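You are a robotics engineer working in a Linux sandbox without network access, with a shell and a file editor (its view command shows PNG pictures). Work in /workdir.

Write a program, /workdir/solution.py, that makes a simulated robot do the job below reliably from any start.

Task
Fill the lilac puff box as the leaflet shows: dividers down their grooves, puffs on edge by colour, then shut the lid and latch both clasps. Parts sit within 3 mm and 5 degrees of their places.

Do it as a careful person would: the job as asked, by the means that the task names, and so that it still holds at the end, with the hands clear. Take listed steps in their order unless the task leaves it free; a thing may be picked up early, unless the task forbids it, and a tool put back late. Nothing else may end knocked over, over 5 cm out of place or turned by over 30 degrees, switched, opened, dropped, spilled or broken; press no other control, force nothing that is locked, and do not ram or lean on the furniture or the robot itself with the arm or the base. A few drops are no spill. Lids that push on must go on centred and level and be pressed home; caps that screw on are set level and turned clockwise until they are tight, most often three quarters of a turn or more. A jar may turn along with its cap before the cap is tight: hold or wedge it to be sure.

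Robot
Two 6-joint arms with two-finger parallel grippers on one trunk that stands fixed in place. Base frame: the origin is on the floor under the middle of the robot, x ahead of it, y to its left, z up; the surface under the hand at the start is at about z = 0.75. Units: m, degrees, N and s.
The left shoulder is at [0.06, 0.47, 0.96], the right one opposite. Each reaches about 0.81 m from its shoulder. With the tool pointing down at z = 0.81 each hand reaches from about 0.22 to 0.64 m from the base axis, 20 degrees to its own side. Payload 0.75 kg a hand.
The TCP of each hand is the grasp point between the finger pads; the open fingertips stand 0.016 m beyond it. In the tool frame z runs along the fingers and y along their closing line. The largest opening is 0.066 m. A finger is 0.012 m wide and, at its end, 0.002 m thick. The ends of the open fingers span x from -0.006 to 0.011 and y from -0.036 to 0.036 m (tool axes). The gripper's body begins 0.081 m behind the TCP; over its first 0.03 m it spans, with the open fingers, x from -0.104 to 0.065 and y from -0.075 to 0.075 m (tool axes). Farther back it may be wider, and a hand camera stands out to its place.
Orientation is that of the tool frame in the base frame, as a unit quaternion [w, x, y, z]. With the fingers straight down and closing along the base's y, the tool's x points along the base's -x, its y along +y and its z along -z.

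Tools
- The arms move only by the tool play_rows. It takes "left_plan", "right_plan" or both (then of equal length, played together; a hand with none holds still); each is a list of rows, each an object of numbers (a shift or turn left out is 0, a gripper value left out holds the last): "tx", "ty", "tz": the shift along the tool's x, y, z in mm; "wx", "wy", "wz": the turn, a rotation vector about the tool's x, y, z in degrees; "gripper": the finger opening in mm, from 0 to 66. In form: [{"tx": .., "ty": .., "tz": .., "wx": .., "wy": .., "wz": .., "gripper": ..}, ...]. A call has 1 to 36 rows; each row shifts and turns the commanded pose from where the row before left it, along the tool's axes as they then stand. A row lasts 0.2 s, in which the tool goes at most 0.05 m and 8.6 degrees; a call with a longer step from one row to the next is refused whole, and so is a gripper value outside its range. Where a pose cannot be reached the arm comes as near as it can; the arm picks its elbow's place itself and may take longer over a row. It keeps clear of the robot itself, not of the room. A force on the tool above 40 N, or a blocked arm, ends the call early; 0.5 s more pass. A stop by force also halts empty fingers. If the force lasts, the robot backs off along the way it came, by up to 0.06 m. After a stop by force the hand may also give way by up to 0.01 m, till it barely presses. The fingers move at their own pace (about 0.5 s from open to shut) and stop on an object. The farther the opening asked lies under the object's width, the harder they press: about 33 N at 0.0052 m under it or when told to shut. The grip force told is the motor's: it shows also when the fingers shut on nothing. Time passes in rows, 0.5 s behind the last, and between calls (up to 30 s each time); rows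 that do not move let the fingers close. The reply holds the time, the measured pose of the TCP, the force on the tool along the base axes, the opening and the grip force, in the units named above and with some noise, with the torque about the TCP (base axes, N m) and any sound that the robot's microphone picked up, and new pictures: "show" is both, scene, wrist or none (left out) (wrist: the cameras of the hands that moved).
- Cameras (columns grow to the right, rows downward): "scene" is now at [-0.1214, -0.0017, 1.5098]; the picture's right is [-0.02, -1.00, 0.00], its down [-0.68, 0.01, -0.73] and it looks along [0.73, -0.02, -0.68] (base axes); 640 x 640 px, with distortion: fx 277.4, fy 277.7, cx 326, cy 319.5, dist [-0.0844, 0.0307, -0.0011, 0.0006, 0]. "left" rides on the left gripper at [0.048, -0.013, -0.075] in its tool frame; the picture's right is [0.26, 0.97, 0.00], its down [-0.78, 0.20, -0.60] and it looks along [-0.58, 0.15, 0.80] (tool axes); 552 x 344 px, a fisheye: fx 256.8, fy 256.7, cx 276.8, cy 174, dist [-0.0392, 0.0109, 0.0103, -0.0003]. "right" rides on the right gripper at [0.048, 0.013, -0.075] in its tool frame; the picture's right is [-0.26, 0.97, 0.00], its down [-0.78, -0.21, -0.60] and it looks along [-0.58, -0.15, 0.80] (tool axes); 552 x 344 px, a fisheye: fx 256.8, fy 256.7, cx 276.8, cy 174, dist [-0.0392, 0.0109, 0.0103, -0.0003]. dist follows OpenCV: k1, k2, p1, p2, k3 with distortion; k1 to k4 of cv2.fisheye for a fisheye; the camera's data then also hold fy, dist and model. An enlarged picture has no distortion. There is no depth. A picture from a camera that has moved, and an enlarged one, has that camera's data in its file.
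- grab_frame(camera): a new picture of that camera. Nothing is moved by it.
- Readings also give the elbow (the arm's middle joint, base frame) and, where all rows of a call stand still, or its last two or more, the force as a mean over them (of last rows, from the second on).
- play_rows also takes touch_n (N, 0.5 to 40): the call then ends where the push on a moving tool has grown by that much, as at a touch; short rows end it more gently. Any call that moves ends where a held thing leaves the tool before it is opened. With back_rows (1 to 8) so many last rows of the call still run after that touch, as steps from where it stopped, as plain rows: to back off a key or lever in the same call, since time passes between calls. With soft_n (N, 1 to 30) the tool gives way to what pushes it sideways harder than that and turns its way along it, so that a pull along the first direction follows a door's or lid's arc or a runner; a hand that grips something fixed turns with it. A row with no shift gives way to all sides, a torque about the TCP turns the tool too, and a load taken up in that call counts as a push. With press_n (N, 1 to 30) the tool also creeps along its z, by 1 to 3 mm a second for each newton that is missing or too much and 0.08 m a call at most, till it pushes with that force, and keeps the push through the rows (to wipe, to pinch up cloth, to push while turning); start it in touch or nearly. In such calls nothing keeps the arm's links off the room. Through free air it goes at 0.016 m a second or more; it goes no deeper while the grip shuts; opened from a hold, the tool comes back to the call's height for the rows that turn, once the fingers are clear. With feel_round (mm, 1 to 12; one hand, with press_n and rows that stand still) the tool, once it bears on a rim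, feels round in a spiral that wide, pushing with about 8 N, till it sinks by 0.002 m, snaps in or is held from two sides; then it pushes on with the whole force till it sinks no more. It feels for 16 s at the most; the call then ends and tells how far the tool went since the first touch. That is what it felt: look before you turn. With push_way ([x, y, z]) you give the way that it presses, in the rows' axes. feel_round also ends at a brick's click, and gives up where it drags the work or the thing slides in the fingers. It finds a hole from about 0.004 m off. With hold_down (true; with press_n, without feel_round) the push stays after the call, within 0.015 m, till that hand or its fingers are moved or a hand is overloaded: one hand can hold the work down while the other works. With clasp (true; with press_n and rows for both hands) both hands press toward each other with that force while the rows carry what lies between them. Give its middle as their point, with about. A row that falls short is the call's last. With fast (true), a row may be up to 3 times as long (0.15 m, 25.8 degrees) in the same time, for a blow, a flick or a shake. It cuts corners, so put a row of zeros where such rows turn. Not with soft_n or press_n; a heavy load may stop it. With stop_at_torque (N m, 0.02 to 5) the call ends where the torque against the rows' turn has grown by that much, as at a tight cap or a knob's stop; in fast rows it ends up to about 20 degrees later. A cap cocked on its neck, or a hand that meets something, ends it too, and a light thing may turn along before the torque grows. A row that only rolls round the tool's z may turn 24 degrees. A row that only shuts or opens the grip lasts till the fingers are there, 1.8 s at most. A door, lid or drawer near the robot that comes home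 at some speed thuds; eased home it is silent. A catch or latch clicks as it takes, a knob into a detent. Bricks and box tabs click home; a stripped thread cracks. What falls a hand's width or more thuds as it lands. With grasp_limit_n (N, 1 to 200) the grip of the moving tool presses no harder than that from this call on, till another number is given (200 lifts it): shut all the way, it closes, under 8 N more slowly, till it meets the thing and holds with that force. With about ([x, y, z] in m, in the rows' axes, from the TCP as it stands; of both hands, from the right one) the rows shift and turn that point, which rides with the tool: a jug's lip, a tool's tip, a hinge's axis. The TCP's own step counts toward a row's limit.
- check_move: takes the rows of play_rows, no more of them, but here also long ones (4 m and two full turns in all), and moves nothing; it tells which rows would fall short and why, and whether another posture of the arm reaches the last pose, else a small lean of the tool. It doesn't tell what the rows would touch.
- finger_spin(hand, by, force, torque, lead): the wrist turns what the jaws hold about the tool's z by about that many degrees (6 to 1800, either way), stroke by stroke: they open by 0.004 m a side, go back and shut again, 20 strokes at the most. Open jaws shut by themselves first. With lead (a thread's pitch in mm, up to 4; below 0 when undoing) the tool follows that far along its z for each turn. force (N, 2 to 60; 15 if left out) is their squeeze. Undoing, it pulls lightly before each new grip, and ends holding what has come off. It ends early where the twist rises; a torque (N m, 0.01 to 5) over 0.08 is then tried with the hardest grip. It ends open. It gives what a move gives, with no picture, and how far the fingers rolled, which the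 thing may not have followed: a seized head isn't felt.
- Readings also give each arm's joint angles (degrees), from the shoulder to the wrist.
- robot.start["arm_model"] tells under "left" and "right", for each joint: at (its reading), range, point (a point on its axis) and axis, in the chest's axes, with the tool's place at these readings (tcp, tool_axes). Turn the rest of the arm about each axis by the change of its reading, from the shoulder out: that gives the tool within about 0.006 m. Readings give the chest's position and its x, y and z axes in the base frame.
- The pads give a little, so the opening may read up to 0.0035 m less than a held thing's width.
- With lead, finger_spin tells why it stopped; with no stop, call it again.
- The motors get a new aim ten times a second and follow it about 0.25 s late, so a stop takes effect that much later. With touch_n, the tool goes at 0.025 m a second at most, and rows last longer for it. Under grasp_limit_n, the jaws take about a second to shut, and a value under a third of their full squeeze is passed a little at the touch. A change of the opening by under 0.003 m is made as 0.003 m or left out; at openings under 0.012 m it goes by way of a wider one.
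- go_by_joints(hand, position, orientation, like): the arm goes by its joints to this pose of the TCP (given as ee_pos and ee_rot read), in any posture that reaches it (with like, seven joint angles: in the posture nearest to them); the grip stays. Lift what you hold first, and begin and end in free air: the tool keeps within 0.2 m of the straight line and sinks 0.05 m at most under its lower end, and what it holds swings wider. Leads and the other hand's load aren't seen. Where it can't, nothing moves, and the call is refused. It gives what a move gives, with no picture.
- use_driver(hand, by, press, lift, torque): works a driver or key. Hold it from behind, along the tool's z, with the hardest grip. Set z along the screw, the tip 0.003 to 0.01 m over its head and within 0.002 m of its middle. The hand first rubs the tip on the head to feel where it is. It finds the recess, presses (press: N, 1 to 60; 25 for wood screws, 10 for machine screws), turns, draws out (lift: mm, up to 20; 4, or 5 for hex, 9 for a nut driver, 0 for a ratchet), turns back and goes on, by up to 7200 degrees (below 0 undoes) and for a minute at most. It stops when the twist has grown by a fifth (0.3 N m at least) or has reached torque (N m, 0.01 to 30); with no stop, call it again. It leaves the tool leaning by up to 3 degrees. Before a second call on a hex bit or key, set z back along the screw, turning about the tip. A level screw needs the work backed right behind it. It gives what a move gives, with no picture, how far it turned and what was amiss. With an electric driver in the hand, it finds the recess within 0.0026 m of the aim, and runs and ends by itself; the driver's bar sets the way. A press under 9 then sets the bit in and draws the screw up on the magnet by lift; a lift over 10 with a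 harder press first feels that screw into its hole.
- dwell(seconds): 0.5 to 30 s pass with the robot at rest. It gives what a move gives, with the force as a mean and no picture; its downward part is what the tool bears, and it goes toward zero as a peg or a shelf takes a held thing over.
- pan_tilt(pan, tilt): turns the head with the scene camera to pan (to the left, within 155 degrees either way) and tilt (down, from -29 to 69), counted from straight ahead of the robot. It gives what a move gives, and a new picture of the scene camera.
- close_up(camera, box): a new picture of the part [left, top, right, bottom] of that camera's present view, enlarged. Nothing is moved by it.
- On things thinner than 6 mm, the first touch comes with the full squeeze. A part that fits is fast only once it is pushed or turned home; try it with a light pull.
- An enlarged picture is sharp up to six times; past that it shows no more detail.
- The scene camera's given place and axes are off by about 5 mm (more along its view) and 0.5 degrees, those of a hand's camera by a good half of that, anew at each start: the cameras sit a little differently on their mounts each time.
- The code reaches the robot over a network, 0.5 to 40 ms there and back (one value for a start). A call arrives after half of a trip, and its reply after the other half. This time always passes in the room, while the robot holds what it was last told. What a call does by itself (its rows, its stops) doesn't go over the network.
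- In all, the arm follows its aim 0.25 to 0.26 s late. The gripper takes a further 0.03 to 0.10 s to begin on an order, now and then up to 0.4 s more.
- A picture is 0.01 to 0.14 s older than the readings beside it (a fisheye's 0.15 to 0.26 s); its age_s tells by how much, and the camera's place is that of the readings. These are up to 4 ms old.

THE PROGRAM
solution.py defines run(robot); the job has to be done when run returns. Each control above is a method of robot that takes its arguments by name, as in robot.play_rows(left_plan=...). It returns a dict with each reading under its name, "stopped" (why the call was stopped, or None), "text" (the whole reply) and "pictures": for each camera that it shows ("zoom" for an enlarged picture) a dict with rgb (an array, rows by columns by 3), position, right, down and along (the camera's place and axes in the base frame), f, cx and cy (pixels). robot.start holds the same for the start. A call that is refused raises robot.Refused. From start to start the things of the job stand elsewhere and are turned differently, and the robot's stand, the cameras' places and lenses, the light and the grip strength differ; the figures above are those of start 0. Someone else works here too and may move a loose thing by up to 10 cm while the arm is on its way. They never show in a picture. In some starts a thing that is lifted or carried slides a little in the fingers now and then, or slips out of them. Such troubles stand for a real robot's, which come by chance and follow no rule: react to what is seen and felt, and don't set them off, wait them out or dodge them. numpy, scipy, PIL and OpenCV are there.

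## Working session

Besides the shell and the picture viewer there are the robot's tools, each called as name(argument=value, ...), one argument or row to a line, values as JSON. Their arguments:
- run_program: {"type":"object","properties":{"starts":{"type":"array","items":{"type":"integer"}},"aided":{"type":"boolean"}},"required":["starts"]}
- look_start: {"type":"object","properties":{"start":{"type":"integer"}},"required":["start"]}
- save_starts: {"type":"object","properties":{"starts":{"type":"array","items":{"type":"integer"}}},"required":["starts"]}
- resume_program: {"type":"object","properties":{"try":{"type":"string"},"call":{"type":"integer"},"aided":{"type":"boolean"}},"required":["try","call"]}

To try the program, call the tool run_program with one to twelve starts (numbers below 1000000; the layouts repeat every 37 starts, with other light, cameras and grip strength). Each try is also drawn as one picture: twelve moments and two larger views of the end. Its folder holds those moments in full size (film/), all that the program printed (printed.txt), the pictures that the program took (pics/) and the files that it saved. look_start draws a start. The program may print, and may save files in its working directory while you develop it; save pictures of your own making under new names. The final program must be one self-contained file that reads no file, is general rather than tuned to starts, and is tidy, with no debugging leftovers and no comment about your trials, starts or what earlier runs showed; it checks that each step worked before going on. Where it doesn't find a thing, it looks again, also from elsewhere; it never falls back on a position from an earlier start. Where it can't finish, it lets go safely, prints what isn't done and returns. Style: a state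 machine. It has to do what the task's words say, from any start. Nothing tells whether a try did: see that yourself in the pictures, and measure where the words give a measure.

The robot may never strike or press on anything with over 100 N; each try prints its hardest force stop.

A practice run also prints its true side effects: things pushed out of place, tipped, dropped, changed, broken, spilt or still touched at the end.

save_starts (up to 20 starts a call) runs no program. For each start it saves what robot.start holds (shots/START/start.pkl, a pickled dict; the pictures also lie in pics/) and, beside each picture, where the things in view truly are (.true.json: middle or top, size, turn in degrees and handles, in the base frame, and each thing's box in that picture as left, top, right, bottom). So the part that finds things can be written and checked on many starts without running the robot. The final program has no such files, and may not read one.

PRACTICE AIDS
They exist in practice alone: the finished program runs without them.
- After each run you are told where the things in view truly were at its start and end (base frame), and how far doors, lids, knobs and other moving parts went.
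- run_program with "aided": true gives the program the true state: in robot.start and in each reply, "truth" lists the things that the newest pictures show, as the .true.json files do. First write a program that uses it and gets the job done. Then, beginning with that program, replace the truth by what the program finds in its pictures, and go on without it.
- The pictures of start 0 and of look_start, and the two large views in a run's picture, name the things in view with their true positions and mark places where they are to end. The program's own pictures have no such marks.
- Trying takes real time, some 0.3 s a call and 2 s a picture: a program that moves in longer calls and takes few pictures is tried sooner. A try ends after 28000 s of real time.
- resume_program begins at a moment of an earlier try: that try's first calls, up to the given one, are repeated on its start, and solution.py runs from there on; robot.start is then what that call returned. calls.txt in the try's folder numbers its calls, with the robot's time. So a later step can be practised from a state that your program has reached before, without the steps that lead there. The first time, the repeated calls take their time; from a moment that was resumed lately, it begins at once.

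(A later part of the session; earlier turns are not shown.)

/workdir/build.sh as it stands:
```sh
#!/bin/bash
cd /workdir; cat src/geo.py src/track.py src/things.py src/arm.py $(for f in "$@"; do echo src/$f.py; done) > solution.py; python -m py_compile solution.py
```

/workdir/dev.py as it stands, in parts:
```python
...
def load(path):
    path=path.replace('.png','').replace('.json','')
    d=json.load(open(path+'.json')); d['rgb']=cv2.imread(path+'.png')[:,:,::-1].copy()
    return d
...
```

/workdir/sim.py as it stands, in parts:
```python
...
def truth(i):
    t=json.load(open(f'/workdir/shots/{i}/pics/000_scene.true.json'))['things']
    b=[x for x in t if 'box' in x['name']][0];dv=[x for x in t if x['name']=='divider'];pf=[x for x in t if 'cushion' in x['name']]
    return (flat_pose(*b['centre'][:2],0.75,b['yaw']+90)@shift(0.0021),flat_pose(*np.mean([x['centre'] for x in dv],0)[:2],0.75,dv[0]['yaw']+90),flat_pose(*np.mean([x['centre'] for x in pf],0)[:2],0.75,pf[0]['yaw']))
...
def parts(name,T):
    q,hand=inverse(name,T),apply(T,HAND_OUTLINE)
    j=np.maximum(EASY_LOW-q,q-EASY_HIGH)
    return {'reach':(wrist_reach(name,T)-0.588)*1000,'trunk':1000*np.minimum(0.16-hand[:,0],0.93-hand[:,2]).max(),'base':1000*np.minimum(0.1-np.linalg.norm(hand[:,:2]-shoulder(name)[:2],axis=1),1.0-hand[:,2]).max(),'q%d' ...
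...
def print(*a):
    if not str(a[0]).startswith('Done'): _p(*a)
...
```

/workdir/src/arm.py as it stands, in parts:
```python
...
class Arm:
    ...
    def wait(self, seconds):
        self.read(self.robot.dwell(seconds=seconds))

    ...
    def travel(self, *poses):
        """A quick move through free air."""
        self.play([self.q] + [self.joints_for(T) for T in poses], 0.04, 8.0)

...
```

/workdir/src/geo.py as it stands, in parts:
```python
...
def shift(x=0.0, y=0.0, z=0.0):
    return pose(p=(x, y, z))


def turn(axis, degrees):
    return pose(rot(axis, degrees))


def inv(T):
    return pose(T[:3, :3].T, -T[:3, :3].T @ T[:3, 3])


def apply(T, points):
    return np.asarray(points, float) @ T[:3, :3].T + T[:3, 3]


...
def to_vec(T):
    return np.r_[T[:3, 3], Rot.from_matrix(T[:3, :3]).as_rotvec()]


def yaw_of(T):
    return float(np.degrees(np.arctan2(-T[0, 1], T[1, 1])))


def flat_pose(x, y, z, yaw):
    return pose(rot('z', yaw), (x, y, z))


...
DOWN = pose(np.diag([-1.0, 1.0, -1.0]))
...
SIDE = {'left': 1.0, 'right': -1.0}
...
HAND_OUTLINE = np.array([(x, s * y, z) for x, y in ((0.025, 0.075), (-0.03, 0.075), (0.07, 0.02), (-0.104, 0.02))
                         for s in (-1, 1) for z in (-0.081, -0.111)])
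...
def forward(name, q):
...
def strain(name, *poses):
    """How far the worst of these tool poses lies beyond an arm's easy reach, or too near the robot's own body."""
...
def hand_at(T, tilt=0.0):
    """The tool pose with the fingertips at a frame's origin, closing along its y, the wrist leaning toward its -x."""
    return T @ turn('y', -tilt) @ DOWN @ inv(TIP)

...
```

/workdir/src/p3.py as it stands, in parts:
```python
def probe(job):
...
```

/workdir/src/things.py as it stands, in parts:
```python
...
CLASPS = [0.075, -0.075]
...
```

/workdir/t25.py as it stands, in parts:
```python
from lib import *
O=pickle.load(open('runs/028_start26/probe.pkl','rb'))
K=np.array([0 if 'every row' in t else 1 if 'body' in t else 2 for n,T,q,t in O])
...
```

```bash
cd /workdir && cat src/arm.py src/log.py sim.py lib.py
```

```text
# ---------------------------------------------------------------- one arm

STILL = {'tx': 0.0}


class Trouble(Exception):
    """A step did not work out; the text says what was seen."""


class Dropped(Trouble):
    """A part has left the fingers; place is where it was last held."""

    def __init__(self, part, place):
        super().__init__('the %s has left the fingers' % part.name)
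        self.part, self.place = part, place


def quaternion_pose(position, q):
    return pose(Rot.from_quat([q[1], q[2], q[3], q[0]]).as_matrix(), position)


def nominal_mount(name):
    s = SIDE[name]
    along = unit([-0.5768, 0.1527 * s, 0.8025])
    right = unit([0.2562 * s, 0.9666, 0.0])
    right = unit(right - along * (right @ along))
    return pose(np.column_stack([right, np.cross(along, right), along]), [0.0483, -0.0128 * s, -0.0742])


def lead(q, sense):
    """How far the command has to lie ahead of joints that move in the given sense, for weight and friction."""
    load = 1.6 * (UPPER_ARM[0] * np.cos(q[1]) + UPPER_ARM[1] * np.sin(q[1])) + FOREARM * np.sin(q[1] + q[2]) - 0.4
    sag = np.array([0, -0.8 - 1.7 * load, -0.5, 0, -0.05, 0])
    return np.radians(sag + sense * np.array([0.25, 0.53 + load, 0.37, 0.11, 0.08, 0.24]))


def with_lead(goal, start):
    return goal + lead(goal, np.clip((goal - start) / np.radians(0.06), -1, 1))


class Arm:
    """Keeps the commanded joints and the calibration of one arm."""

    def __init__(self, robot, name):
        self.robot, self.name = robot, name
        self.mount = nominal_mount(name)
        self.offset, self.offsets, self.clicks = np.zeros(6), {}, 0
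        self.cast = self.part = self.held = None
        self.lens = View(robot.start['pictures'][name])
        self.read(robot.start)
        self.lose_track()

    def lose_track(self):
        self.command = self.q + lead(self.q, 0)
        self.unsure = np.full(6, np.radians(1.0) ** 2)

    def keep_track(self, start, last):
        """Corrects the reckoned command by where the joints have come to rest; last began the move's final leg."""
        moved = self.q - last
        stuck = np.abs(moved) < np.radians(0.2)
        ahead = np.clip(self.command - self.q, lead(self.q, -1), lead(self.q, 1))
        ahead = np.where(stuck, ahead, lead(self.q, np.sign(moved)))
        self.unsure += np.radians(0.03) ** 2 + (0.004 * np.abs(self.q - start).max()) ** 2
        gain = self.unsure / (self.unsure + np.radians(np.where(stuck, 0.3, 0.17)) ** 2)
        self.command = self.command + gain * (self.q + ahead - self.command)
        self.unsure *= 1 - gain * ~stuck

    def read(self, reply):
        n = self.name
        self.reply = reply
        self.clicks += 'click' in str(reply.get('heard'))
        self.width = reply[n + '_gripper_width']
        self.force = np.array(reply.get(n + '_mean force', reply[n + '_force']), float)
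        q = np.radians(np.array(reply[n + '_joint angles'], float)[[0, 1, 3, 4, 5, 6]])
        q[[0, 3, 5]] *= -SIDE[n]
        turned = quaternion_pose((0, 0, 0), reply[n + '_ee_rot'])

        def misfit(q):
            T = forward(n, q)
            elbow = shoulder(n) + rot('z', np.degrees(q[0])) @ rot('y', np.degrees(q[1])) @ [UPPER_ARM[0], 0, UPPER_ARM[1]]
            return np.r_[T[:3, 3] - reply[n + '_ee_pos'], elbow - reply[n + '_elbow'], 0.05 * to_vec(inv(turned) @ T)[3:]]

        r, J = slopes(misfit, q)
        self.q = q - np.linalg.solve(J.T @ J + 0.06 ** 2 * np.eye(6), J.T @ r)

    @property
    def tool(self):
        """Where the tool truly is, as far as the pictures have shown."""
        return forward(self.name, self.q + self.offset)

    def joints_for(self, T):
        q = inverse(self.name, T)
        if wrist_reach(self.name, T) > 0.603 or np.any(q < JOINT_LOW) or np.any(q > JOINT_HIGH):
            raise Trouble('the %s arm cannot reach %s' % (self.name, T[:3, 3].round(3)))
        return q - self.offset

    def rows_to(self, joints, step, spin=6.0):
        """Rows that lead the command through the given joint angles."""
        rows, q0 = [], self.command
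        for q1 in joints:
            n = 1
            while True:
                path = [forward(self.name, q0 + (q1 - q0) * k / n) for k in range(n + 1)]
                moves = np.array([to_vec(inv(a) @ b) for a, b in zip(path, path[1:])])
                excess = max(np.linalg.norm(moves[:, :3], axis=1).max() / step,
                             np.degrees(np.linalg.norm(moves[:, 3:], axis=1).max()) / spin)
                if excess <= 1:
                    break
                n = max(n + 1, int(n * excess))
            for move in moves:
                values = np.r_[1000 * move[:3], np.degrees(move[3:])]
                rows.append(dict(zip(('tx', 'ty', 'tz', 'wx', 'wy', 'wz'), map(float, values))))
            q0 = q1
        return rows

    def send(self, rows, **options):
        """Plays rows; a stop or an emptied grip is a trouble."""
        self.read(self.robot.play_rows(**{self.name + '_plan': rows}, **options))
        stopped = self.reply['stopped']
        if stopped:
            self.wait(0.5)
            self.lose_track()
        self.check_hold()
        if stopped:
            raise Trouble('the %s arm was stopped: %s' % (self.name, stopped))

    def wait(self, seconds):
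        self.read(self.robot.dwell(seconds=seconds))

    def check_hold(self):
        if self.part and self.width < self.part.thinnest:
            part, self.part = self.part, None
            raise Dropped(part, self.tool @ self.held)

    def play(self, path, step, spin):
        """Leads the joints along a path that begins where they are."""
        commands = [with_lead(path[1], path[0]) - path[1] + path[0]] + [with_lead(b, a) for a, b in zip(path, path[1:])]
        rows = self.rows_to(commands, step, spin) + [STILL] * 2
        for k in range(0, len(rows), 36):
            self.send(rows[k:k + 36])
        self.command = commands[-1]
        self.keep_track(path[0], path[-2])

    def travel(self, *poses):
        """A quick move through free air."""
        self.play([self.q] + [self.joints_for(T) for T in poses], 0.04, 8.0)

    def glide(self, *goals, step=0.01):
        """A slow move in straight lines."""
        path, start = [self.q], self.tool
        for goal in goals:
            way = to_vec(inv(start) @ goal)
            count = int(np.ceil(max(np.linalg.norm(way[:3]) / 0.025, np.linalg.norm(way[3:]) / 0.1, 1e-3)))
            path += [self.joints_for(start @ from_vec(way * k / count)) for k in range(1, count + 1)]
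            start = goal
        self.play(path, step, 4.0)

    def rise(self, height):
        """Takes the fingertips straight up to a height over the table, drawing in where the reach ends."""
        goal = shift(z=TABLE + height - (self.tool @ TIP)[2, 3]) @ self.tool
        if goal[2, 3] > self.tool[2, 3] + 0.005:
            while wrist_reach(self.name, goal) > 0.597:
                goal = pose(p=0.002 * unit(shoulder(self.name) - goal[:3, 3])) @ goal
            self.glide(goal, step=0.02)

    def off_by(self, goal):
        """How far the fingertips, or the part that they hold, are from a goal; height counts less."""
        point = self.held if self.part else TIP
        way = ((self.tool @ point)[:3, 3] - (goal @ point)[:3, 3]) * [1, 1, 0.4]
        return float(np.hypot(np.linalg.norm(way), 0.03 * np.linalg.norm(to_vec(inv(self.tool) @ goal)[3:])))

    def settle(self, goal, within, tries=4):
        """Closes in on a goal; tells whether the hand got near enough."""
        for _ in range(tries):
            if self.off_by(goal) < within:
                break
            self.glide(goal)
        return self.off_by(goal) < within

    def ease(self, *rows, **options):
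        """Takes the strain off the joints, so that they stay at rest through the rows that follow."""
        eased = self.q + lead(self.q, 0)
        self.send(self.rows_to([eased], 0.04, 8.0) + list(rows), **options)
        self.command = eased

    def grip(self, opening, **options):
        self.ease({'gripper': 1000.0 * opening}, **options)

    def take(self, part, place):
        """Shuts the fingers on the faces of a part that stands at a place; tells whether they hold it."""
        self.grip(0.0, grasp_limit_n=200)
        if part.thinnest <= self.width <= part.thickest:
            held = inv(self.tool) @ place
            self.part = part
            self.held = pose(rot('y', np.degrees(np.arctan2(held[0, 2], held[2, 2]))), held[:3, 3] * [1, 0, 1])
            if isinstance(part, Puff):
                part.squash = self.width / (2 * PUFF_SHAPE[2])
        return self.part is not None

    def release(self, opening):
        self.part = None
        self.grip(opening)

    def picture(self, half=0.95, down=-0.55, right=0.0):
        """An undistorted picture round a direction of the hand's camera."""
        ends = self.lens.pixels([[right - half, down, 1], [right + half, down, 1]])
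        row = np.clip(ends[:, 1].mean(), 8, self.lens.h - 8)
        box = [max(ends[0, 0], 0), row - 6, min(ends[1, 0], self.lens.w), row + 6]
        reply = self.robot.close_up(camera=self.name, box=[int(round(v)) for v in box])
        return View(reply['pictures']['zoom'], self.cast)

    def calibrate(self, view):
        """Finds the camera's place on the hand from the fingertips' outline."""
        def edges(view, T, reach):
            return find_steps(view, -view.grey, T, finger_lines(inv(T)[:3, 3], self.width), reach, 0.08)

        nominal = nominal_mount(self.name)
        fit = Fit(view, edges, lambda x: inv(nominal @ from_vec(x)), np.repeat([0.003, 0.005], 3), 24)
        if fit.share > 0.7:
            self.mount = inv(fit.T)
        return fit.share > 0.7

    def head_for(self, thing):
        """Takes up the joint errors that were last seen at a thing."""
        self.offset = self.offsets.get(thing.name, self.offset)

    def locate(self, thing, view, wide=False):
        """Fits a thing on the table and this arm's joint errors to a picture; tells whether it fitted."""
        def place(x):
            return inv(forward(self.name, self.q + self.offset + x[:6]) @ self.mount) @ thing.pose @ planar(x[6:])

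        doubt = (0.15, 0.5) if thing.name in self.offsets else (0.3, 1.2) if self.offsets else (0.3, 3.0)
        sigma = np.r_[np.radians(np.repeat(doubt, 3)), (0.012, 0.012, 0.04) if wide else (0.003, 0.003, 0.01)]
        start = search(view, thing, place, sigma, 4000)[0] if wide else None
        fit = Fit(view, thing.edges, place, sigma, np.ceil((0.13 if wide else 0.08) * view.f[0]), start)
        if fit.share < 0.45 or fit.count < (40 if wide else 20):
            return False
        if self.cast is None:
            self.cast = view.white
        self.offset = self.offsets[thing.name] = self.offset + fit.x[:6]
        thing.pose = thing.pose @ planar(fit.x[6:])
        return True

    def inspect(self, view):
        """Fits the pose of the held part to a picture; tells whether it fitted."""
        part = self.part
        pads = pose(p=inv(self.held)[:3, 3] * [1, 0, 1]) @ shift(z=-0.009)
        for scale, share in ((1, 0.6), (3.5, 0.66)):
            fit = Fit(view, part.edges, lambda x: inv(self.mount) @ self.held @ pads @ form(part, x) @ inv(pads),
                      part.play * scale, np.ceil(0.04 * scale * view.f[0]))
            if fit.share >= share and fit.count >= 15:
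                self.held = self.held @ pads @ from_vec(fit.x) @ inv(pads)
                part.play = part.later_play
                return True
        return False

    def spot(self, part, guesses, view, sigma, wide=None):
        """The pose of a part that fits a picture best, sought near some guesses, or as wide round them; or None."""
        best, most = None, 0.45
        for guess in guesses:
            seen = inv(self.tool @ self.mount) @ guess
            if wide is not None:
                seen = seen @ from_vec(search(view, part, lambda x: seen @ from_vec(x), wide, 2000)[0])
            fit = Fit(view, part.edges, lambda x: seen @ form(part, x), sigma,
                      np.ceil(2.5 * sigma[:3].max() / max(seen[2, 3], 0.05) * view.f[0] + 3))
            if fit.share > most and fit.count >= 15:
                best, most = self.tool @ self.mount @ seen @ from_vec(fit.x), fit.share
        return best

# ======== dev logging layer
import pickle,traceback
np.set_printoptions(precision=2,suppress=True,linewidth=200)
LOG=[];LAST={}
def fmt(T): v=to_vec(T);return '%s %s'%((v[:3]*1000).round(1),np.degrees(v[3:]).round(1))
_print=print
def print(*a):
    LAST['lines']=LAST.get('lines',0)+1
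    if LAST['lines']==20000: raise SystemError('too many lines')
    s=' '.join(map(str,a));open('out.txt','a').write(s+'\n')
    if s.startswith(('Trouble','Giving','Not done','Done','EXC','CORRECT')): _print(s)
log=print
_fi=Fit.__init__
def _fit(self,*a,**k): _fi(self,*a,**k);LAST['fit']=self;LAST.get('fits',[]).append(self)
Fit.__init__=_fit
def _entry(a,v):
    if not hasattr(v,'no'):
        v.no=len(LOG);v.im=np.clip(v.rgb[:,:,::-1]*(190/v.white.max()),0,255).astype(np.uint8).copy()
        LOG.append(dict(arm=a.name,state=LAST.get('state'),jpg=cv2.imencode('.jpg',v.rgb,[1,97,cv2.IMWRITE_JPEG_SAMPLING_FACTOR,cv2.IMWRITE_JPEG_SAMPLING_FACTOR_444])[1],cast=v.cast,f=v.f,c=v.c,tool=a.tool,mount=a.mount,q=a.q,offset=a.offset,width=a.width,part=a.part and a.part.name,held0=a.held,poses={t.name:t.pose for t in LAST['things']},dividers=set(LAST['things'][0].dividers),lid=LAST['things'][0].lid))
    return LOG[v.no]
def _mark(v,col):
    f=LAST['fit']
    for p,k in zip(v.pixels(apply(f.T,f.found[:,:3])),f.met):
        if abs(p).max()<3000: cv2.circle(v.im,(int(p[0]*16),int(p[1]*16)),14,col if k else (0,0,255),-1,cv2.LINE_AA,4)
    cv2.imwrite('d%03d.jpg'%v.no,v.im)
_loc=Arm.locate
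def _locate(a,th,v,**k):
    e=_entry(a,v);ok=_loc(a,th,v,**k);f=LAST['fit'];e.update(T=f.T,thing=th.name,pose=th.pose,tool1=a.tool,ok=ok);_mark(v,(0,160,0))
    print('  %d'%v.no,a.name[0],th.name,'ok' if ok else 'NO',k or '','s %.2f n %d'%(f.share,f.count),'moved',(f.x[6:]*[1000,1000,57]).round(1),'tip',fmt(inv(th.pose)@a.tool@TIP@DOWN));return ok
Arm.locate=_locate
_ins=Arm.inspect
def _inspect(a,v):
    e=_entry(a,v);h=a.held;ok=_ins(a,v);f=LAST['fit'];e['held']=a.held;_mark(v,(255,100,0))
    print('  %d    held'%v.no,'ok' if ok else 'NO','s %.2f n %d'%(f.share,f.count),'by',fmt(inv(h)@a.held),'at',fmt(inv(LAST['things'][0].pose)@a.tool@a.held));return ok
Arm.inspect=_inspect
_sp=Arm.spot
def _spot(a,part,guesses,v,*r,**k):
    e=_entry(a,v);LAST['fits']=[];T=_sp(a,part,guesses,v,*r,**k);f=LAST['fit']=max(LAST.pop('fits'),key=lambda f:f.share*(f.count>=15));e.setdefault('spots',[]).append((part.name,guesses[0],T));_mark(v,(255,0,255))
    print('  %d    spot'%v.no,part.name,'s %.2f n %d'%(f.share,f.count),T is not None and fmt(inv(guesses[0])@T));return T
Arm.spot=_spot
def _snap(job):
    d={k:v for k,v in job.__dict__.items() if k not in('robot','arms','left','right','arm','scene','first_scene')}
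    d['armstate']={a.name:{k:v for k,v in a.__dict__.items() if k not in('robot','reply','lens')} for a in job.arms};d['armname']=getattr(job,'arm',job.left).name
    return d
def _plain(o):
    if isinstance(o,np.ndarray): return ('nd',o.round(6).tolist())
    if isinstance(o,(np.floating,np.integer,np.bool_)): return o.item()
    if isinstance(o,Counter): return ('counter',dict(o))
    if isinstance(o,dict): return {k:_plain(v) for k,v in o.items()}
    if isinstance(o,list): return [_plain(v) for v in o]
    if isinstance(o,(Box,Rack,Tray,Puff,Divider,Dropped)): return ('obj',type(o).__name__,{k:_plain(v) for k,v in o.__dict__.items() if k not in('rim','lid_rim','ribs')})
    return o
def _unplain(o):
    if isinstance(o,tuple) and o and o[0]=='nd': return np.array(o[1])
    if isinstance(o,tuple) and o and o[0]=='counter': return Counter(o[1])
    if isinstance(o,tuple) and o and o[0]=='obj':
        c=globals()[o[1]];x=c() if c in(Box,Rack,Tray) else c.__new__(c);x.__dict__.update(_unplain(o[2]));return x
    if isinstance(o,dict): return {k:_unplain(v) for k,v in o.items()}
    if isinstance(o,list): return [_unplain(v) for v in o]
    return o
class _Count:
    def __init__(s,r,n): s.r=r;s.n=n;s.Refused=r.Refused;s.start=r.start;s.clock=0
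    def __getattr__(s,k):
        f=getattr(s.r,k)
        def g(**kw):
            s.n+=1;r=f(**kw);s.clock=r.get('clock',s.clock)
            if r.get('truth'): LAST['truth']=r['truth']
            if r.get('heard'): print('  heard',r['heard'])
            if r.get('stopped'): print('  stopped',r['stopped'])
            return r
        return g
def _wrap(name):
    f=getattr(Job,name)
    def g(job):
        LAST['state']=name;r=job.robot;LAST['n']=LAST.get('n',0)+1
        if LAST['n']>700: raise SystemError('too many states')
        if name!='choose': print('STATE',name,'call',r.n,'t %.0f'%r.clock,'goal',job.goal)
        open('states.txt','a').write(repr((r.n,name,_plain(_snap(job))))+'\n')
        return f(job)
    setattr(Job,name,g)
for _n in 'check_divider check_puffs begin survey choose finish fetch_divider seat_divider fetch_puff hand_over seat_puff drop_puff lift_misplaced shut_lid latch find_stray rescue set_up check_all'.split():
    if hasattr(Job,_n): _wrap(_n)
_fot=find_on_table
def find_on_table(v,t,o):
    T=_fot(v,t,o);cv2.imwrite('s%03d.jpg'%len(LOG),np.clip(v.rgb[:,:,::-1]*(190/v.white.max()),0,255).astype(np.uint8));print('  survey',t.name,T is not None and fmt(T));return T
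def _score(robot):
    t=robot.grab_frame(camera='scene')['truth'];t=t['things'] if isinstance(t,dict) else t
    d=np.array([x['centre'] for x in t if x['name']=='divider']);b=[x for x in t if 'box' in x['name']][0]
    B=flat_pose(*b['centre'][:2],0.781,b['yaw']+90)@shift(0.0021)
    if len(d)==5 and abs(apply(inv(B),d)[:,0]).max()<0.003:
        e=apply(inv(B),d);e=e[np.argsort(-e[:,1])];print('TRUE mean of dividers',e.mean(0)*1000);B=B@flat_pose(e[:,0].mean()/3,e[:,1].mean()/2,0,-np.degrees(np.polyfit(e[:,1],e[:,0],1)[0]))
    o=[]
    for x in t:
        p=apply(inv(B),x['centre'])
        if x['name']=='divider': k=np.argmin(abs(p[1]-np.array(GROOVES)));e=p-[0,GROOVES[k],0];n='D%d'%k
        elif 'cushion' in x['name']: k=min((i for i in range(12) if PLACES[i][0] in x['name']),key=lambda i:abs(p[1]-PLACES[i][1]));e=p-[0,PLACES[k][1],0];n='P%d'%k
        else: continue
        o.append((np.linalg.norm(e)*1000,n,e*1000,(x['yaw']-yaw_of(B)+45)%90-45,x['tilt']))
    for r in sorted(o,key=lambda r:(r[1][0],int(r[1][1:]))): print('TRUE',r[1],r[2].round(1),'%.0f'%r[3],r[4])
    print('Done score: n %d worst'%len(o),' '.join('%s %.1f'%(r[1],r[0]) for r in sorted(o,key=lambda r:-r[0])[:3]),'yaw %.0f'%max(abs(r[3]) for r in o))
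def run(robot):
    R=globals().get('RESUME');robot=_Count(robot,R[0] if R else 0)
    if R: robot.start=dict(robot.dwell(seconds=0.5),pictures={n:robot.grab_frame(camera=n)['pictures'][n] for n in SIDE})
    job=Job(robot)
    if R:
        d=_unplain(R[2])
        for a in job.arms:
            q,w=a.q,a.width;a.__dict__.update(d['armstate'][a.name]);a.q,a.width=q,w
            if a.cast is not None: a.cast=np.float32(a.cast)
        job.arm=getattr(job,d.pop('armname'));d.pop('armstate');job.__dict__.update(d);job.begin=getattr(job,R[1])
    LAST['things']=(job.box,job.rack,job.tray)
    try:
        if 'probe' in globals(): probe(job)
        else: job.run()
    except Exception: print('EXC',traceback.format_exc())
    finally:
        if 'truth' in robot.start or 'truth' in LAST: _score(robot)
        print('END t %.0f'%robot.clock,'box',job.box.pose is not None and fmt(job.box.pose));pickle.dump(LOG,open('log.pkl','wb'))
"""offline kinematic harness: python sim.py [noise_mm] [layouts...]"""
import sys,json,numpy as np
for f in('geo','track','things','arm','job'):exec(open(f'/workdir/src/{f}.py').read())
np.set_printoptions(precision=1,suppress=True)
def fmt(T): v=to_vec(T);return '%s %s'%((v[:3]*1000).round(1),np.degrees(v[3:]).round(1))
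def truth(i):
    t=json.load(open(f'/workdir/shots/{i}/pics/000_scene.true.json'))['things']
    b=[x for x in t if 'box' in x['name']][0];dv=[x for x in t if x['name']=='divider'];pf=[x for x in t if 'cushion' in x['name']]
    return (flat_pose(*b['centre'][:2],0.75,b['yaw']+90)@shift(0.0021),flat_pose(*np.mean([x['centre'] for x in dv],0)[:2],0.75,dv[0]['yaw']+90),flat_pose(*np.mean([x['centre'] for x in pf],0)[:2],0.75,pf[0]['yaw']))
S={};OUT=[]
def log(*a):
    if a[0] in('LID','LATCH'): OUT.append(' '.join('%.0f'%x if isinstance(x,float) else str(x) for x in a))
def parts(name,T):
    q,hand=inverse(name,T),apply(T,HAND_OUTLINE)
    j=np.maximum(EASY_LOW-q,q-EASY_HIGH)
    return {'reach':(wrist_reach(name,T)-0.588)*1000,'trunk':1000*np.minimum(0.16-hand[:,0],0.93-hand[:,2]).max(),'base':1000*np.minimum(0.1-np.linalg.norm(hand[:,:2]-shoulder(name)[:2],axis=1),1.0-hand[:,2]).max(),'q%d'%j.argmax():np.degrees(j.max()),'low':1000*(0.76-hand[:,2].min())}
class A(Arm):
    def __init__(s,robot,name):
        s.name=name;s.mount=nominal_mount(name);s.offset=np.zeros(6);s.offsets={};s.part=s.held=None;s.width=0.066;s.clicks=0;s.force=0;s.reply={name+'_gripper_force':0}
        s.q=s.command=inverse(name,shift(0.35,0.3*SIDE[name],1.03)@DOWN)
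    def play(s,path,step,spin):
        for a,b in zip(path,path[1:]):
            n=int(abs(b-a).max()/0.06)+1
            for t in np.arange(1,n+1)/n:
                T=forward(s.name,a+(b-a)*t)
                for k,v in parts(s.name,T).items():
                    if v>(8 if k=='reach' else 3): key=(S['state'],s.name[0],k);S['bad'][key]=max(S['bad'].get(key,0),v)
                z=(T@TIP)[2,3]-TABLE;z0=min((forward(s.name,q)@TIP)[2,3] for q in(a,b))-TABLE
                if z<z0-0.008 and z<0.115: key=(S['state'],s.name[0],'dip');S['bad'][key]=max(S['bad'].get(key,0),1000*(z0-z))
        s.q=path[-1]
    def send(s,rows,**k): s.clicks=1
    def ease(s,*r,**k): pass
    def wait(s,t): pass
    def lose_track(s): pass
    def grip(s,w,**k): s.width=w
    def take(s,part,place):
        s.grip=lambda *a,**k:None;s.width=part.thinnest+0.001;r=Arm.take(s,part,place);del s.grip;return r
    def release(s,w):
        t=-np.degrees(np.arctan2(*(inv(S['job'].box.pose)@s.tool@DOWN)[[0,2],2]));OUT.append('%s%d%s%.0f'%(s.part.name[0].upper() if s.part.name=='divider' else 'p',S['job'].goal,s.name[0],t)) if S['state']!='hand_over' else 0;s.part=None
    def picture(s,*a): return None
    def locate(s,th,v,wide=False): s.offsets[th.name]=s.offset;return True
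    def inspect(s,v): return True
    def spot(s,p,g,*a): return g[0]
    def calibrate(s,v): return True
Arm0=Arm
Box.divider_offset=lambda *a:0.001;Box.clasp_front=lambda *a:0.062;Puff.ribbon=lambda *a:None
def sc(t,*a): t.colours=[PLACES[k][0] for k in S['rng'].permutation(12)]
Tray.sort_colours=sc
def one(i,noise,seed=0):
    S.update(bad={},rng=np.random.default_rng(i+100*seed));OUT.clear()
    class R: Refused=KeyError
    job=Job.__new__(Job);job.robot=R;job.arms=job.left,job.right=A(0,'left'),A(0,'right');job.box,job.rack,job.tray=Box(),Rack(),Tray();job.arm=job.left;job.goal=None;job.strays=[];job.attempts=Counter();S['job']=job
    for t,T in zip((job.box,job.rack,job.tray),truth(i)): t.pose=T@planar(S['rng'].normal(size=3)*[noise,noise,noise*2])
    S['state']='survey'
    for a in job.arms: job.park(a,far=True)
    st=job.choose
    while st:
        S['state']=st.__name__
        try: st=st()
        except Trouble as e: OUT.append('TROUBLE %s %s'%(S['state'],e));break
    _p(i,*OUT);
    if S['bad']: _p('      !!',' '.join('%s/%s/%s %.0f'%(*k,v) for k,v in S['bad'].items()))
_p=print
def print(*a):
    if not str(a[0]).startswith('Done'): _p(*a)
if __name__=='__main__':
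    for i in map(int,sys.argv[2:] or range(37)): one(i,float(sys.argv[1])/1000)
from dev import *
for f in('geo','track','things','arm','job'):exec(open(f'/workdir/src/{f}.py').read())
from mont import mont
np.set_printoptions(precision=2)
def logview(e,cast=None):
    rgb=e['rgb'] if 'rgb' in e else cv2.imdecode(e['jpg'],1)
    return View(dict(rgb=rgb,right=[1,0,0],down=[0,1,0],along=[0,0,1],position=[0,0,0],f=e['f'][0],cx=e['c'][0],cy=e['c'][1]),e.get('cast',cast))
def fmt(T): v=to_vec(T);return '%s %s'%((v[:3]*1000).round(1),np.degrees(v[3:]).round(1))
def fake(e):
    a=Arm.__new__(Arm);a.name=e['arm'];a.q=e['q'];a.offset=e['offset'];a.mount=e['mount'];a.cast=e.get('cast');a.width=e['width'];a.offsets={'box':0,'rack':0,'tray':0};a.held=e.get('held0');a.part=None;return a
def log(r): return pickle.load(open(glob.glob(f'/workdir/runs/{r}*/log.pkl')[0],'rb'))
def zoom(v,P,r=40,s=5,lines=(),gain=None):
    u=v.pixels(P);x0,y0=int(u[0])-r,int(u[1])-r
    im=np.clip(v.rgb[:,:,::-1]*(gain or 200/v.white.max()),0,255).astype(np.uint8)
    M=np.float32([[s,0,-x0*s+(s-1)/2],[0,s,-y0*s+(s-1)/2]]);o=cv2.warpAffine(im,M,(2*r*s,2*r*s),flags=cv2.INTER_CUBIC)
    for L,c in lines:
        for p in v.pixels(L):
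            q=M@[*p,1]
            if abs(q).max()<3000: cv2.circle(o,(int(q[0]*16),int(q[1]*16)),18,c,-1,cv2.LINE_AA,4)
    return o
def scatter(x,y,cols,title='',size=(520,400)):
    im=np.full((size[1],size[0],3),255,np.uint8);x0,x1,y0,y1=x.min(),x.max(),y.min(),y.max()
    X=lambda v:int(40+(v-x0)/(x1-x0)*(size[0]-50));Y=lambda v:int(size[1]-20-(v-y0)/(y1-y0)*(size[1]-40))
    for lo,hi,ax in((x0,x1,0),(y0,y1,1)):
        st=min(s for s in(.001,.002,.005,.01,.02,.05,.1,.2,.5,1,2,5,10,20,50) if (hi-lo)/s<9)
        for v in np.arange(np.ceil(lo/st)*st,hi,st):
            cv2.line(im,*(((X(v),0),(X(v),size[1]-15)) if ax==0 else((35,Y(v)),(size[0],Y(v)))),(220,220,220));cv2.putText(im,'%g'%round(v,3),(X(v)-12,size[1]-3) if ax==0 else(0,Y(v)),0,0.38,(0,0,0))
    for a,b,c in zip(x,y,cols): cv2.circle(im,(X(a),Y(b)),2,c,-1)
    cv2.putText(im,title,(50,12),0,0.5,(0,0,0));return im
```

```bash
cd /workdir && cat src/p3.py; ls runs | tail -8; cut -c1-260 runs/028*/out.txt | head -50; python - <<'E'
from sim import *
for i in range(37):
    B=truth(i)[0]
    if B[0,3]<0.34: print(i,B[:2,3]*1000,yaw_of(B))
E
```

```text
def probe(job):
    rng=np.random.default_rng(0);out=[]
    for arm in job.arms:
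        s=SIDE[arm.name];arm.travel(shift(0.42,0.4*s,0.95)@DOWN);arm.wait(0.5)
    for n in range(900):
        arm=job.arms[n%2];s=SIDE[arm.name]
        while True:
            T=hand_at(flat_pose(rng.uniform(0.17,0.45),s*rng.uniform(0.0,0.55),rng.uniform(0.78,0.9),rng.uniform(-30,30) if n%4<2 else -s*rng.uniform(30,120)),rng.uniform(-10,62))
            q=inverse(arm.name,T)
            if q is not None and (wrist_reach(arm.name,T)<0.3 or apply(T,HAND_OUTLINE)[:,0].min()<0.18): break
        v=to_vec(inv(forward(arm.name,arm.command))@T)
        row=dict(zip(('tx','ty','tz','wx','wy','wz'),map(float,np.r_[1000*v[:3],np.degrees(v[3:])])))
        r=job.robot.check_move(**{arm.name+'_plan':[row]})
        out.append((arm.name,T,q,r['text']))
    pickle.dump(out,open('probe.pkl','wb'))
027_start18
027_start25
027_start26
027_start27
027_start3
027_start5
027_start9
028_start26
TRUE D0 [171.8 280.8   4. ] -12 0
TRUE D0 [163.6 243.7   4. ] -12 0
TRUE D0 [155.3 206.5   4. ] -12 0
TRUE D0 [147.1 169.4   4. ] -12 0
TRUE D0 [138.9 132.3   4. ] -12 0
TRUE P1 [ -59.  -331.4    4. ] 7 90
TRUE P1 [  38.6 -477.3    4. ] 7 90
TRUE P3 [-126.3 -400.5    4. ] 7 90
TRUE P3 [  26.4 -329.3    4. ] 7 90
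TRUE P5 [ -40.9 -398.4    4. ] 7 90
TRUE P5 [-138.5 -252.4    4. ] 7 90
TRUE P7 [ -53.4 -251.3    4. ] 7 90
TRUE P7 [  33.  -293.4    4. ] 7 90
TRUE P9 [-131.9 -216.6    4. ] 7 90
TRUE P9 [ -46.5 -258.5    4. ] 7 90
Done score: n 15 worst P1 478.9 P3 419.9 P5 400.5 yaw 12
END t 8 box False
13 [271.1  54.4] 10.0
18 [319.9  45.9] 26.0
32 [329.1 176.1] 3.0000000000000004
```

View /workdir/shots/13/pics/000_scene.png

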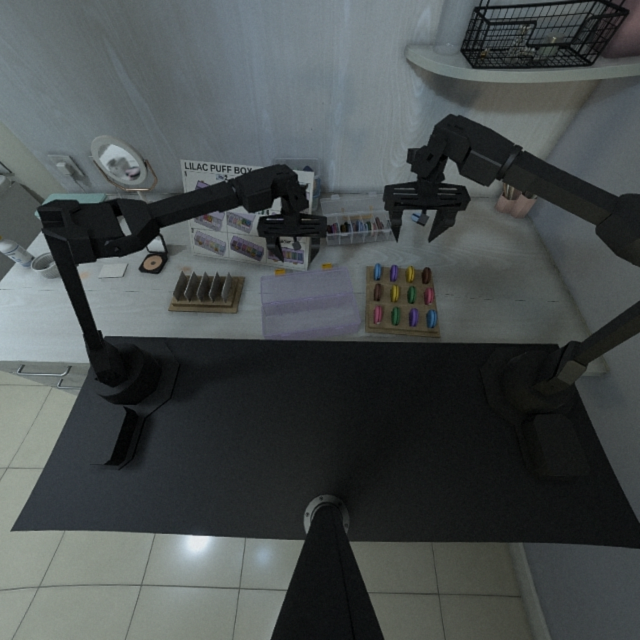

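```bash
cd /workdir && cat > t33.py <<'E'
from sim import *
import pickle,re
o=pickle.load(open('runs/028_start26/probe.pkl','rb'))
print=__builtins__.print
from collections import Counter
print(Counter(re.sub(r'[-\d.]+','#',t)[:150] for _,_,_,t in o).most_common(6))
rows=[]
for n,T,q,t in o:
    p=parts(n,T)
    if p['base']>0 or p['reach']>0 or max(v for k,v in p.items() if k[0]=='q')>0: continue
    h=apply(T,HAND_OUTLINE);k=np.minimum(0.16-h[:,0],0.93-h[:,2]).argmax()
    rows.append((p['trunk'],h[k,0],h[k,2],'short' in t and 'No row' not in t,k))
rows=np.array(rows)
for lo in range(-20,50,5):
    m=(rows[:,0]>=lo)&(rows[:,0]<lo+5)
    print(lo,m.sum(),rows[m,3].mean() if m.any() else None)
def straddle(B,k,name,lean,x,z,al=21):
    side=SIDE[name]
    return hand_at(B@shift(x,CLASPS[k]+0.004*side,z)@turn('y',-al)@shift(-0.033)@turn('z',-90*side),lean)
B0=truth(13)[0]
for d in (0,0.02,0.03,0.04):
    B=shift(d)@B0
    for k in (0,1):
        print(d,k,[(n[0],l,int(1000*strain(n,straddle(B,k,n,l,-0.008,0.14))),int(1000*strain(n,straddle(B,k,n,l,-0.006,0.07)))) for n in SIDE for l in (-10,0,10,20,30,40)])
E
python t33.py
```

```text
[('every row is in reach', 662), ("left hand would fall short: row # (row #: the arm would meet the robot's body; short by # m and # degrees; no clear posture reaches the last pose from", 106), ("right hand would fall short: row # (row #: the arm would meet the robot's body; short by # m and # degrees; no clear posture reaches the last pose fro", 89), ("left hand would fall short: row # (row #: the arm can't take that pose from this posture; short by # m and # degrees; another posture of the arm reach", 25), ("right hand would fall short: row # (row #: the arm can't take that pose from this posture; short by # m and # degrees; another posture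 of the arm reac", 11), ("right hand would fall short: row # (row #: the arm can't take that pose from this posture; short by # m and # degrees; no clear posture reaches the la", 4)]
-20 26 0.0
-15 27 0.0
-10 32 0.0
-5 34 0.0
0 23 0.08695652173913043
5 21 0.23809523809523808
10 15 0.26666666666666666
15 20 0.4
20 14 0.35714285714285715
25 19 0.5263157894736842
30 7 0.8571428571428571
35 8 0.375
40 13 0.38461538461538464
45 10 0.5
0 0 [('l', -10, 0, 43), ('l', 0, 0, 45), ('l', 10, 0, 46), ('l', 20, 0, 46), ('l', 30, 9, 55), ('l', 40, 21, 78), ('r', -10, 42, 46), ('r', 0, 8, 46), ('r', 10, 0, 45), ('r', 20, 0, 42), ('r', 30, 9, 38), ('r', 40, 16, 37)]
0 1 [('l', -10, 0, 27), ('l', 0, 0, 29), ('l', 10, 0, 32), ('l', 20, 0, 32), ('l', 30, 9, 31), ('l', 40, 18, 33), ('r', -10, 0, 32), ('r', 0, 0, 29), ('r', 10, 0, 26), ('r', 20, 0, 24), ('r', 30, 4, 25), ('r', 40, 13, 43)]
0.02 0 [('l', -10, 0, 28), ('l', 0, 0, 29), ('l', 10, 0, 35), ('l', 20, 0, 38), ('l', 30, 9, 37), ('l', 40, 21, 91), ('r', -10, 45, 37), ('r', 0, 11, 29), ('r', 10, 0, 26), ('r', 20, 0, 26), ('r', 30, 2, 25), ('r', 40, 3, 18)]
0.02 1 [('l', -10, 0, 7), ('l', 0, 0, 10), ('l', 10, 0, 12), ('l', 20, 0, 12), ('l', 30, 1, 12), ('l', 40, 9, 13), ('r', -10, 0, 12), ('r', 0, 0, 11), ('r', 10, 0, 8), ('r', 20, 0, 4), ('r', 30, 3, 23), ('r', 40, 9, 26)]
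0.03 0 [('l', -10, 0, 23), ('l', 0, 0, 26), ('l', 10, 0, 28), ('l', 20, 0, 28), ('l', 30, 9, 28), ('l', 40, 20, 97), ('r', -10, 47, 38), ('r', 0, 12, 27), ('r', 10, 0, 24), ('r', 20, 0, 20), ('r', 30, 0, 15), ('r', 40, 2, 17)]
0.03 1 [('l', -10, 0, 0), ('l', 0, 0, 0), ('l', 10, 0, 2), ('l', 20, 0, 2), ('l', 30, 0, 2), ('l', 40, 10, 14), ('r', -10, 0, 2), ('r', 0, 0, 1), ('r', 10, 0, 0), ('r', 20, 0, 0), ('r', 30, 2, 21), ('r', 40, 7, 18)]
0.04 0 [('l', -10, 0, 13), ('l', 0, 0, 16), ('l', 10, 0, 18), ('l', 20, 0, 18), ('l', 30, 7, 18), ('l', 40, 34, 104), ('r', -10, 49, 40), ('r', 0, 14, 17), ('r', 10, 0, 14), ('r', 20, 0, 10), ('r', 30, 0, 5), ('r', 40, 1, 15)]
0.04 1 [('l', -10, 0, 0), ('l', 0, 0, 0), ('l', 10, 0, 0), ('l', 20, 0, 0), ('l', 30, 0, 0), ('l', 40, 11, 16), ('r', -10, 0, 0), ('r', 0, 0, 0), ('r', 10, 0, 0), ('r', 20, 0, 0), ('r', 30, 1, 19), ('r', 40, 6, 10)]
```

```bash
cd /workdir && cat > src/p4.py <<'E'

def probe(job):
    out=[]
    for arm in job.arms:
        s=SIDE[arm.name];arm.travel(shift(0.42,0.3*s,0.98)@DOWN);arm.wait(0.5)
    for k in (0,1):
      for arm in job.arms:
        side=SIDE[arm.name]
        for al in (21,16):
          for lean in (-10,0,10,20,30,40):
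            row0=[]
            for x in np.arange(0.26,0.335,0.01):
                B=flat_pose(x,0.0544,0.75,10)
                T=hand_at(B@shift(-0.006,CLASPS[k]+0.004*side,0.07)@turn('y',-al)@shift(-0.033)@turn('z',-90*side),lean)
                rows=[];T0=forward(arm.name,arm.command)
                for G in (shift(z=0.07)@T,T):
                    v=to_vec(inv(T0)@G);T0=G
                    rows.append(dict(zip(('tx','ty','tz','wx','wy','wz'),map(float,np.r_[1000*v[:3],np.degrees(v[3:])]))))
                t=job.robot.check_move(**{arm.name+'_plan':rows})['text']
                import re
                m=re.findall(r'short by ([\d.]+) m',t)
                row0.append('  .' if 'every row is in reach' in t else ('b' if 'body' in t else 'p')+'%2.0f'%(1000*float(m[-1])) if m else '  ?')
            print(k,arm.name[0],al,'%3d'%lean,' '.join(row0))
E
./build.sh job log p4
```

```text
(no output)
```

run_program(
  starts=[13],
)

```text
start 13: the program ran to its end; ended at 20 s after 388 calls; force stops 0; side effects: none; picture: runs/029_start13/film.png
truly, at the start (base frame, m): lilac puff box middle [0.269, 0.054, 0.779], turned -80.0 degrees; divider middle [0.378, 0.47, 0.785], turned -91.0 degrees; divider middle [0.377, 0.432, 0.785], turned -91.0 degrees; divider middle [0.376, 0.394, 0.785], turned -91.0 degrees; divider middle [0.376, 0.356, 0.785], turned -91.0 degrees; divider middle [0.375, 0.318, 0.785], turned -91.0 degrees; brown cushion puff middle [0.368, -0.144, 0.785], turned -4.0 degrees; brown cushion puff middle [0.437, -0.306, 0.785], turned -4.0 degrees; purple cushion puff middle [0.281, -0.243, 0.785], turned -4.0 degrees; purple cushion puff middle [0.444, -0.202, 0.785], turned -4.0 degrees; pink cushion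 puff middle [0.357, -0.3, 0.785], turned -4.0 degrees; pink cushion puff middle [0.288, -0.139, 0.785], turned -4.0 degrees; yellow cushion puff middle [0.364, -0.196, 0.785], turned -4.0 degrees; yellow cushion puff middle [0.44, -0.254, 0.785], turned -4.0 degrees; green cushion puff middle [0.284, -0.191, 0.785], turned -4.0 degrees; green cushion puff middle [0.36, -0.248, 0.785], turned -4.0 degrees
truly, at the end (base frame, m): lilac puff box middle [0.269, 0.054, 0.779], turned -80.0 degrees; divider middle [0.378, 0.47, 0.785], turned -91.0 degrees; divider middle [0.377, 0.432, 0.785], turned -91.0 degrees; divider middle [0.376, 0.394, 0.785], turned -91.0 degrees; divider middle [0.376, 0.356, 0.785], turned -91.0 degrees; divider middle [0.375, 0.318, 0.785], turned -91.0 degrees; brown cushion puff middle [0.368, -0.144, 0.785], turned -4.0 degrees; brown cushion puff middle [0.437, -0.306, 0.785], turned -4.0 degrees; purple cushion puff middle [0.281, -0.243, 0.785], turned -4.0 degrees; purple cushion puff middle [0.444, -0.202, 0.785], turned -4.0 degrees; pink cushion puff middle [0.357, -0.3, 0.785], turned -4.0 degrees; pink cushion puff middle [0.288, -0.139, 0.785], turned -4.0 degrees; yellow cushion puff middle [0.364, -0.196, 0.785], turned -4.0 degrees; yellow cushion puff middle [0.44, -0.254, 0.785], turned -4.0 degrees; green cushion puff middle [0.284, -0.191, 0.785], turned -4.0 degrees; green cushion puff middle [0.36, -0.248, 0.785], turned -4.0 degrees
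```

```bash
cd /workdir && cat runs/029_start13/out.txt
```

```text
0 l 21 -10 b42 b32 b22 b12   .   .   .   .
0 l 21   0 b42 b33 b23 b13 b 4   .   .   .
0 l 21  10 b42 b33 b25 b16 b 7   .   .   .
0 l 21  20 b44 b35 b26 b19 b10   .   .   .
0 l 21  30 b44 b36 b29 b22 b14 b 6   .   .
0 l 21  40 b45 b37 b32 b26 p 7 p 8 p16 p 9
0 l 16 -10 b37 b28 b15   .   .   .   .   .
0 l 16   0 b36 b28 b16 b 4   .   .   .   .
0 l 16  10 b36 b29 b19 b 7   .   .   .   .
0 l 16  20 b38 b30 b20 b12   .   .   .   .
0 l 16  30 b39 b32 b23 b15 b 6   .   .   .
0 l 16  40 b39 p66 p67 p70 b13 p 4 p67 p66
0 r 21 -10 p35 p37 p39 p40 p45 p48 p51 p55
0 r 21   0 b39 b29 b19 b10   .   .   .   .
0 r 21  10 b39 b28 b18 b 7   .   .   .   .
0 r 21  20 b39 b28 b16 b 6   .   .   .   .
0 r 21  30 b38 b28 b19 b 4   .   .   .   .
0 r 21  40 b39 b29 b20   .   .   .   .   .
0 r 16 -10 p45 p47 p50 p52 p55 p59 p62 p65
0 r 16   0 b35 b23 b12   . p 3 p 6 p10 p15
0 r 16  10 b35 b22 b10   .   .   .   .   .
0 r 16  20 b35 b22 b 9   .   .   .   .   .
0 r 16  30 b37 b22 b10   .   .   .   .   .
0 r 16  40 b36 b23 b11   .   .   .   .   .
1 l 21 -10 b17 b 7   .   .   .   .   .   .
1 l 21   0 b19 b 9   .   .   .   .   .   .
1 l 21  10 b20 b12   .   .   .   .   .   .
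1 l 21  20 b23 b14 b 6   .   .   .   .   .
1 l 21  30 b26 b19 b12   .   .   .   .   .
1 l 21  40 b29 b23 b19   .   .   .   .   .
1 l 16 -10 b 9   .   .   .   .   .   .   .
1 l 16   0 b10   .   .   .   .   .   .   .
1 l 16  10 b13   .   .   .   .   .   .   .
1 l 16  20 b16 b 7   .   .   .   .   .   .
1 l 16  30 b19 b12   .   .   .   .   .   .
1 l 16  40 b23 b16 b10   .   .   .   .   .
1 r 21 -10 b16 b 9   .   .   .   .   .   .
1 r 21   0 b13 b 4   .   .   .   .   .   .
1 r 21  10 b10   .   .   .   .   .   .   .
1 r 21  20 b10   .   .   .   .   .   .   .
1 r 21  30 b12   .   .   .   .   .   .   .
1 r 21  40 b 5   .   .   .   .   .   .   .
1 r 16 -10 b 9   .   .   .   .   .   .   .
1 r 16   0 b 4   .   .   .   .   .   .   .
1 r 16  10   .   .   .   .   .   .   .   .
1 r 16  20   .   .   .   .   .   .   .   .
1 r 16  30   .   .   .   .   .   .   .   .
1 r 16  40   .   .   .   .   .   .   .   .
END t 7 box False
```

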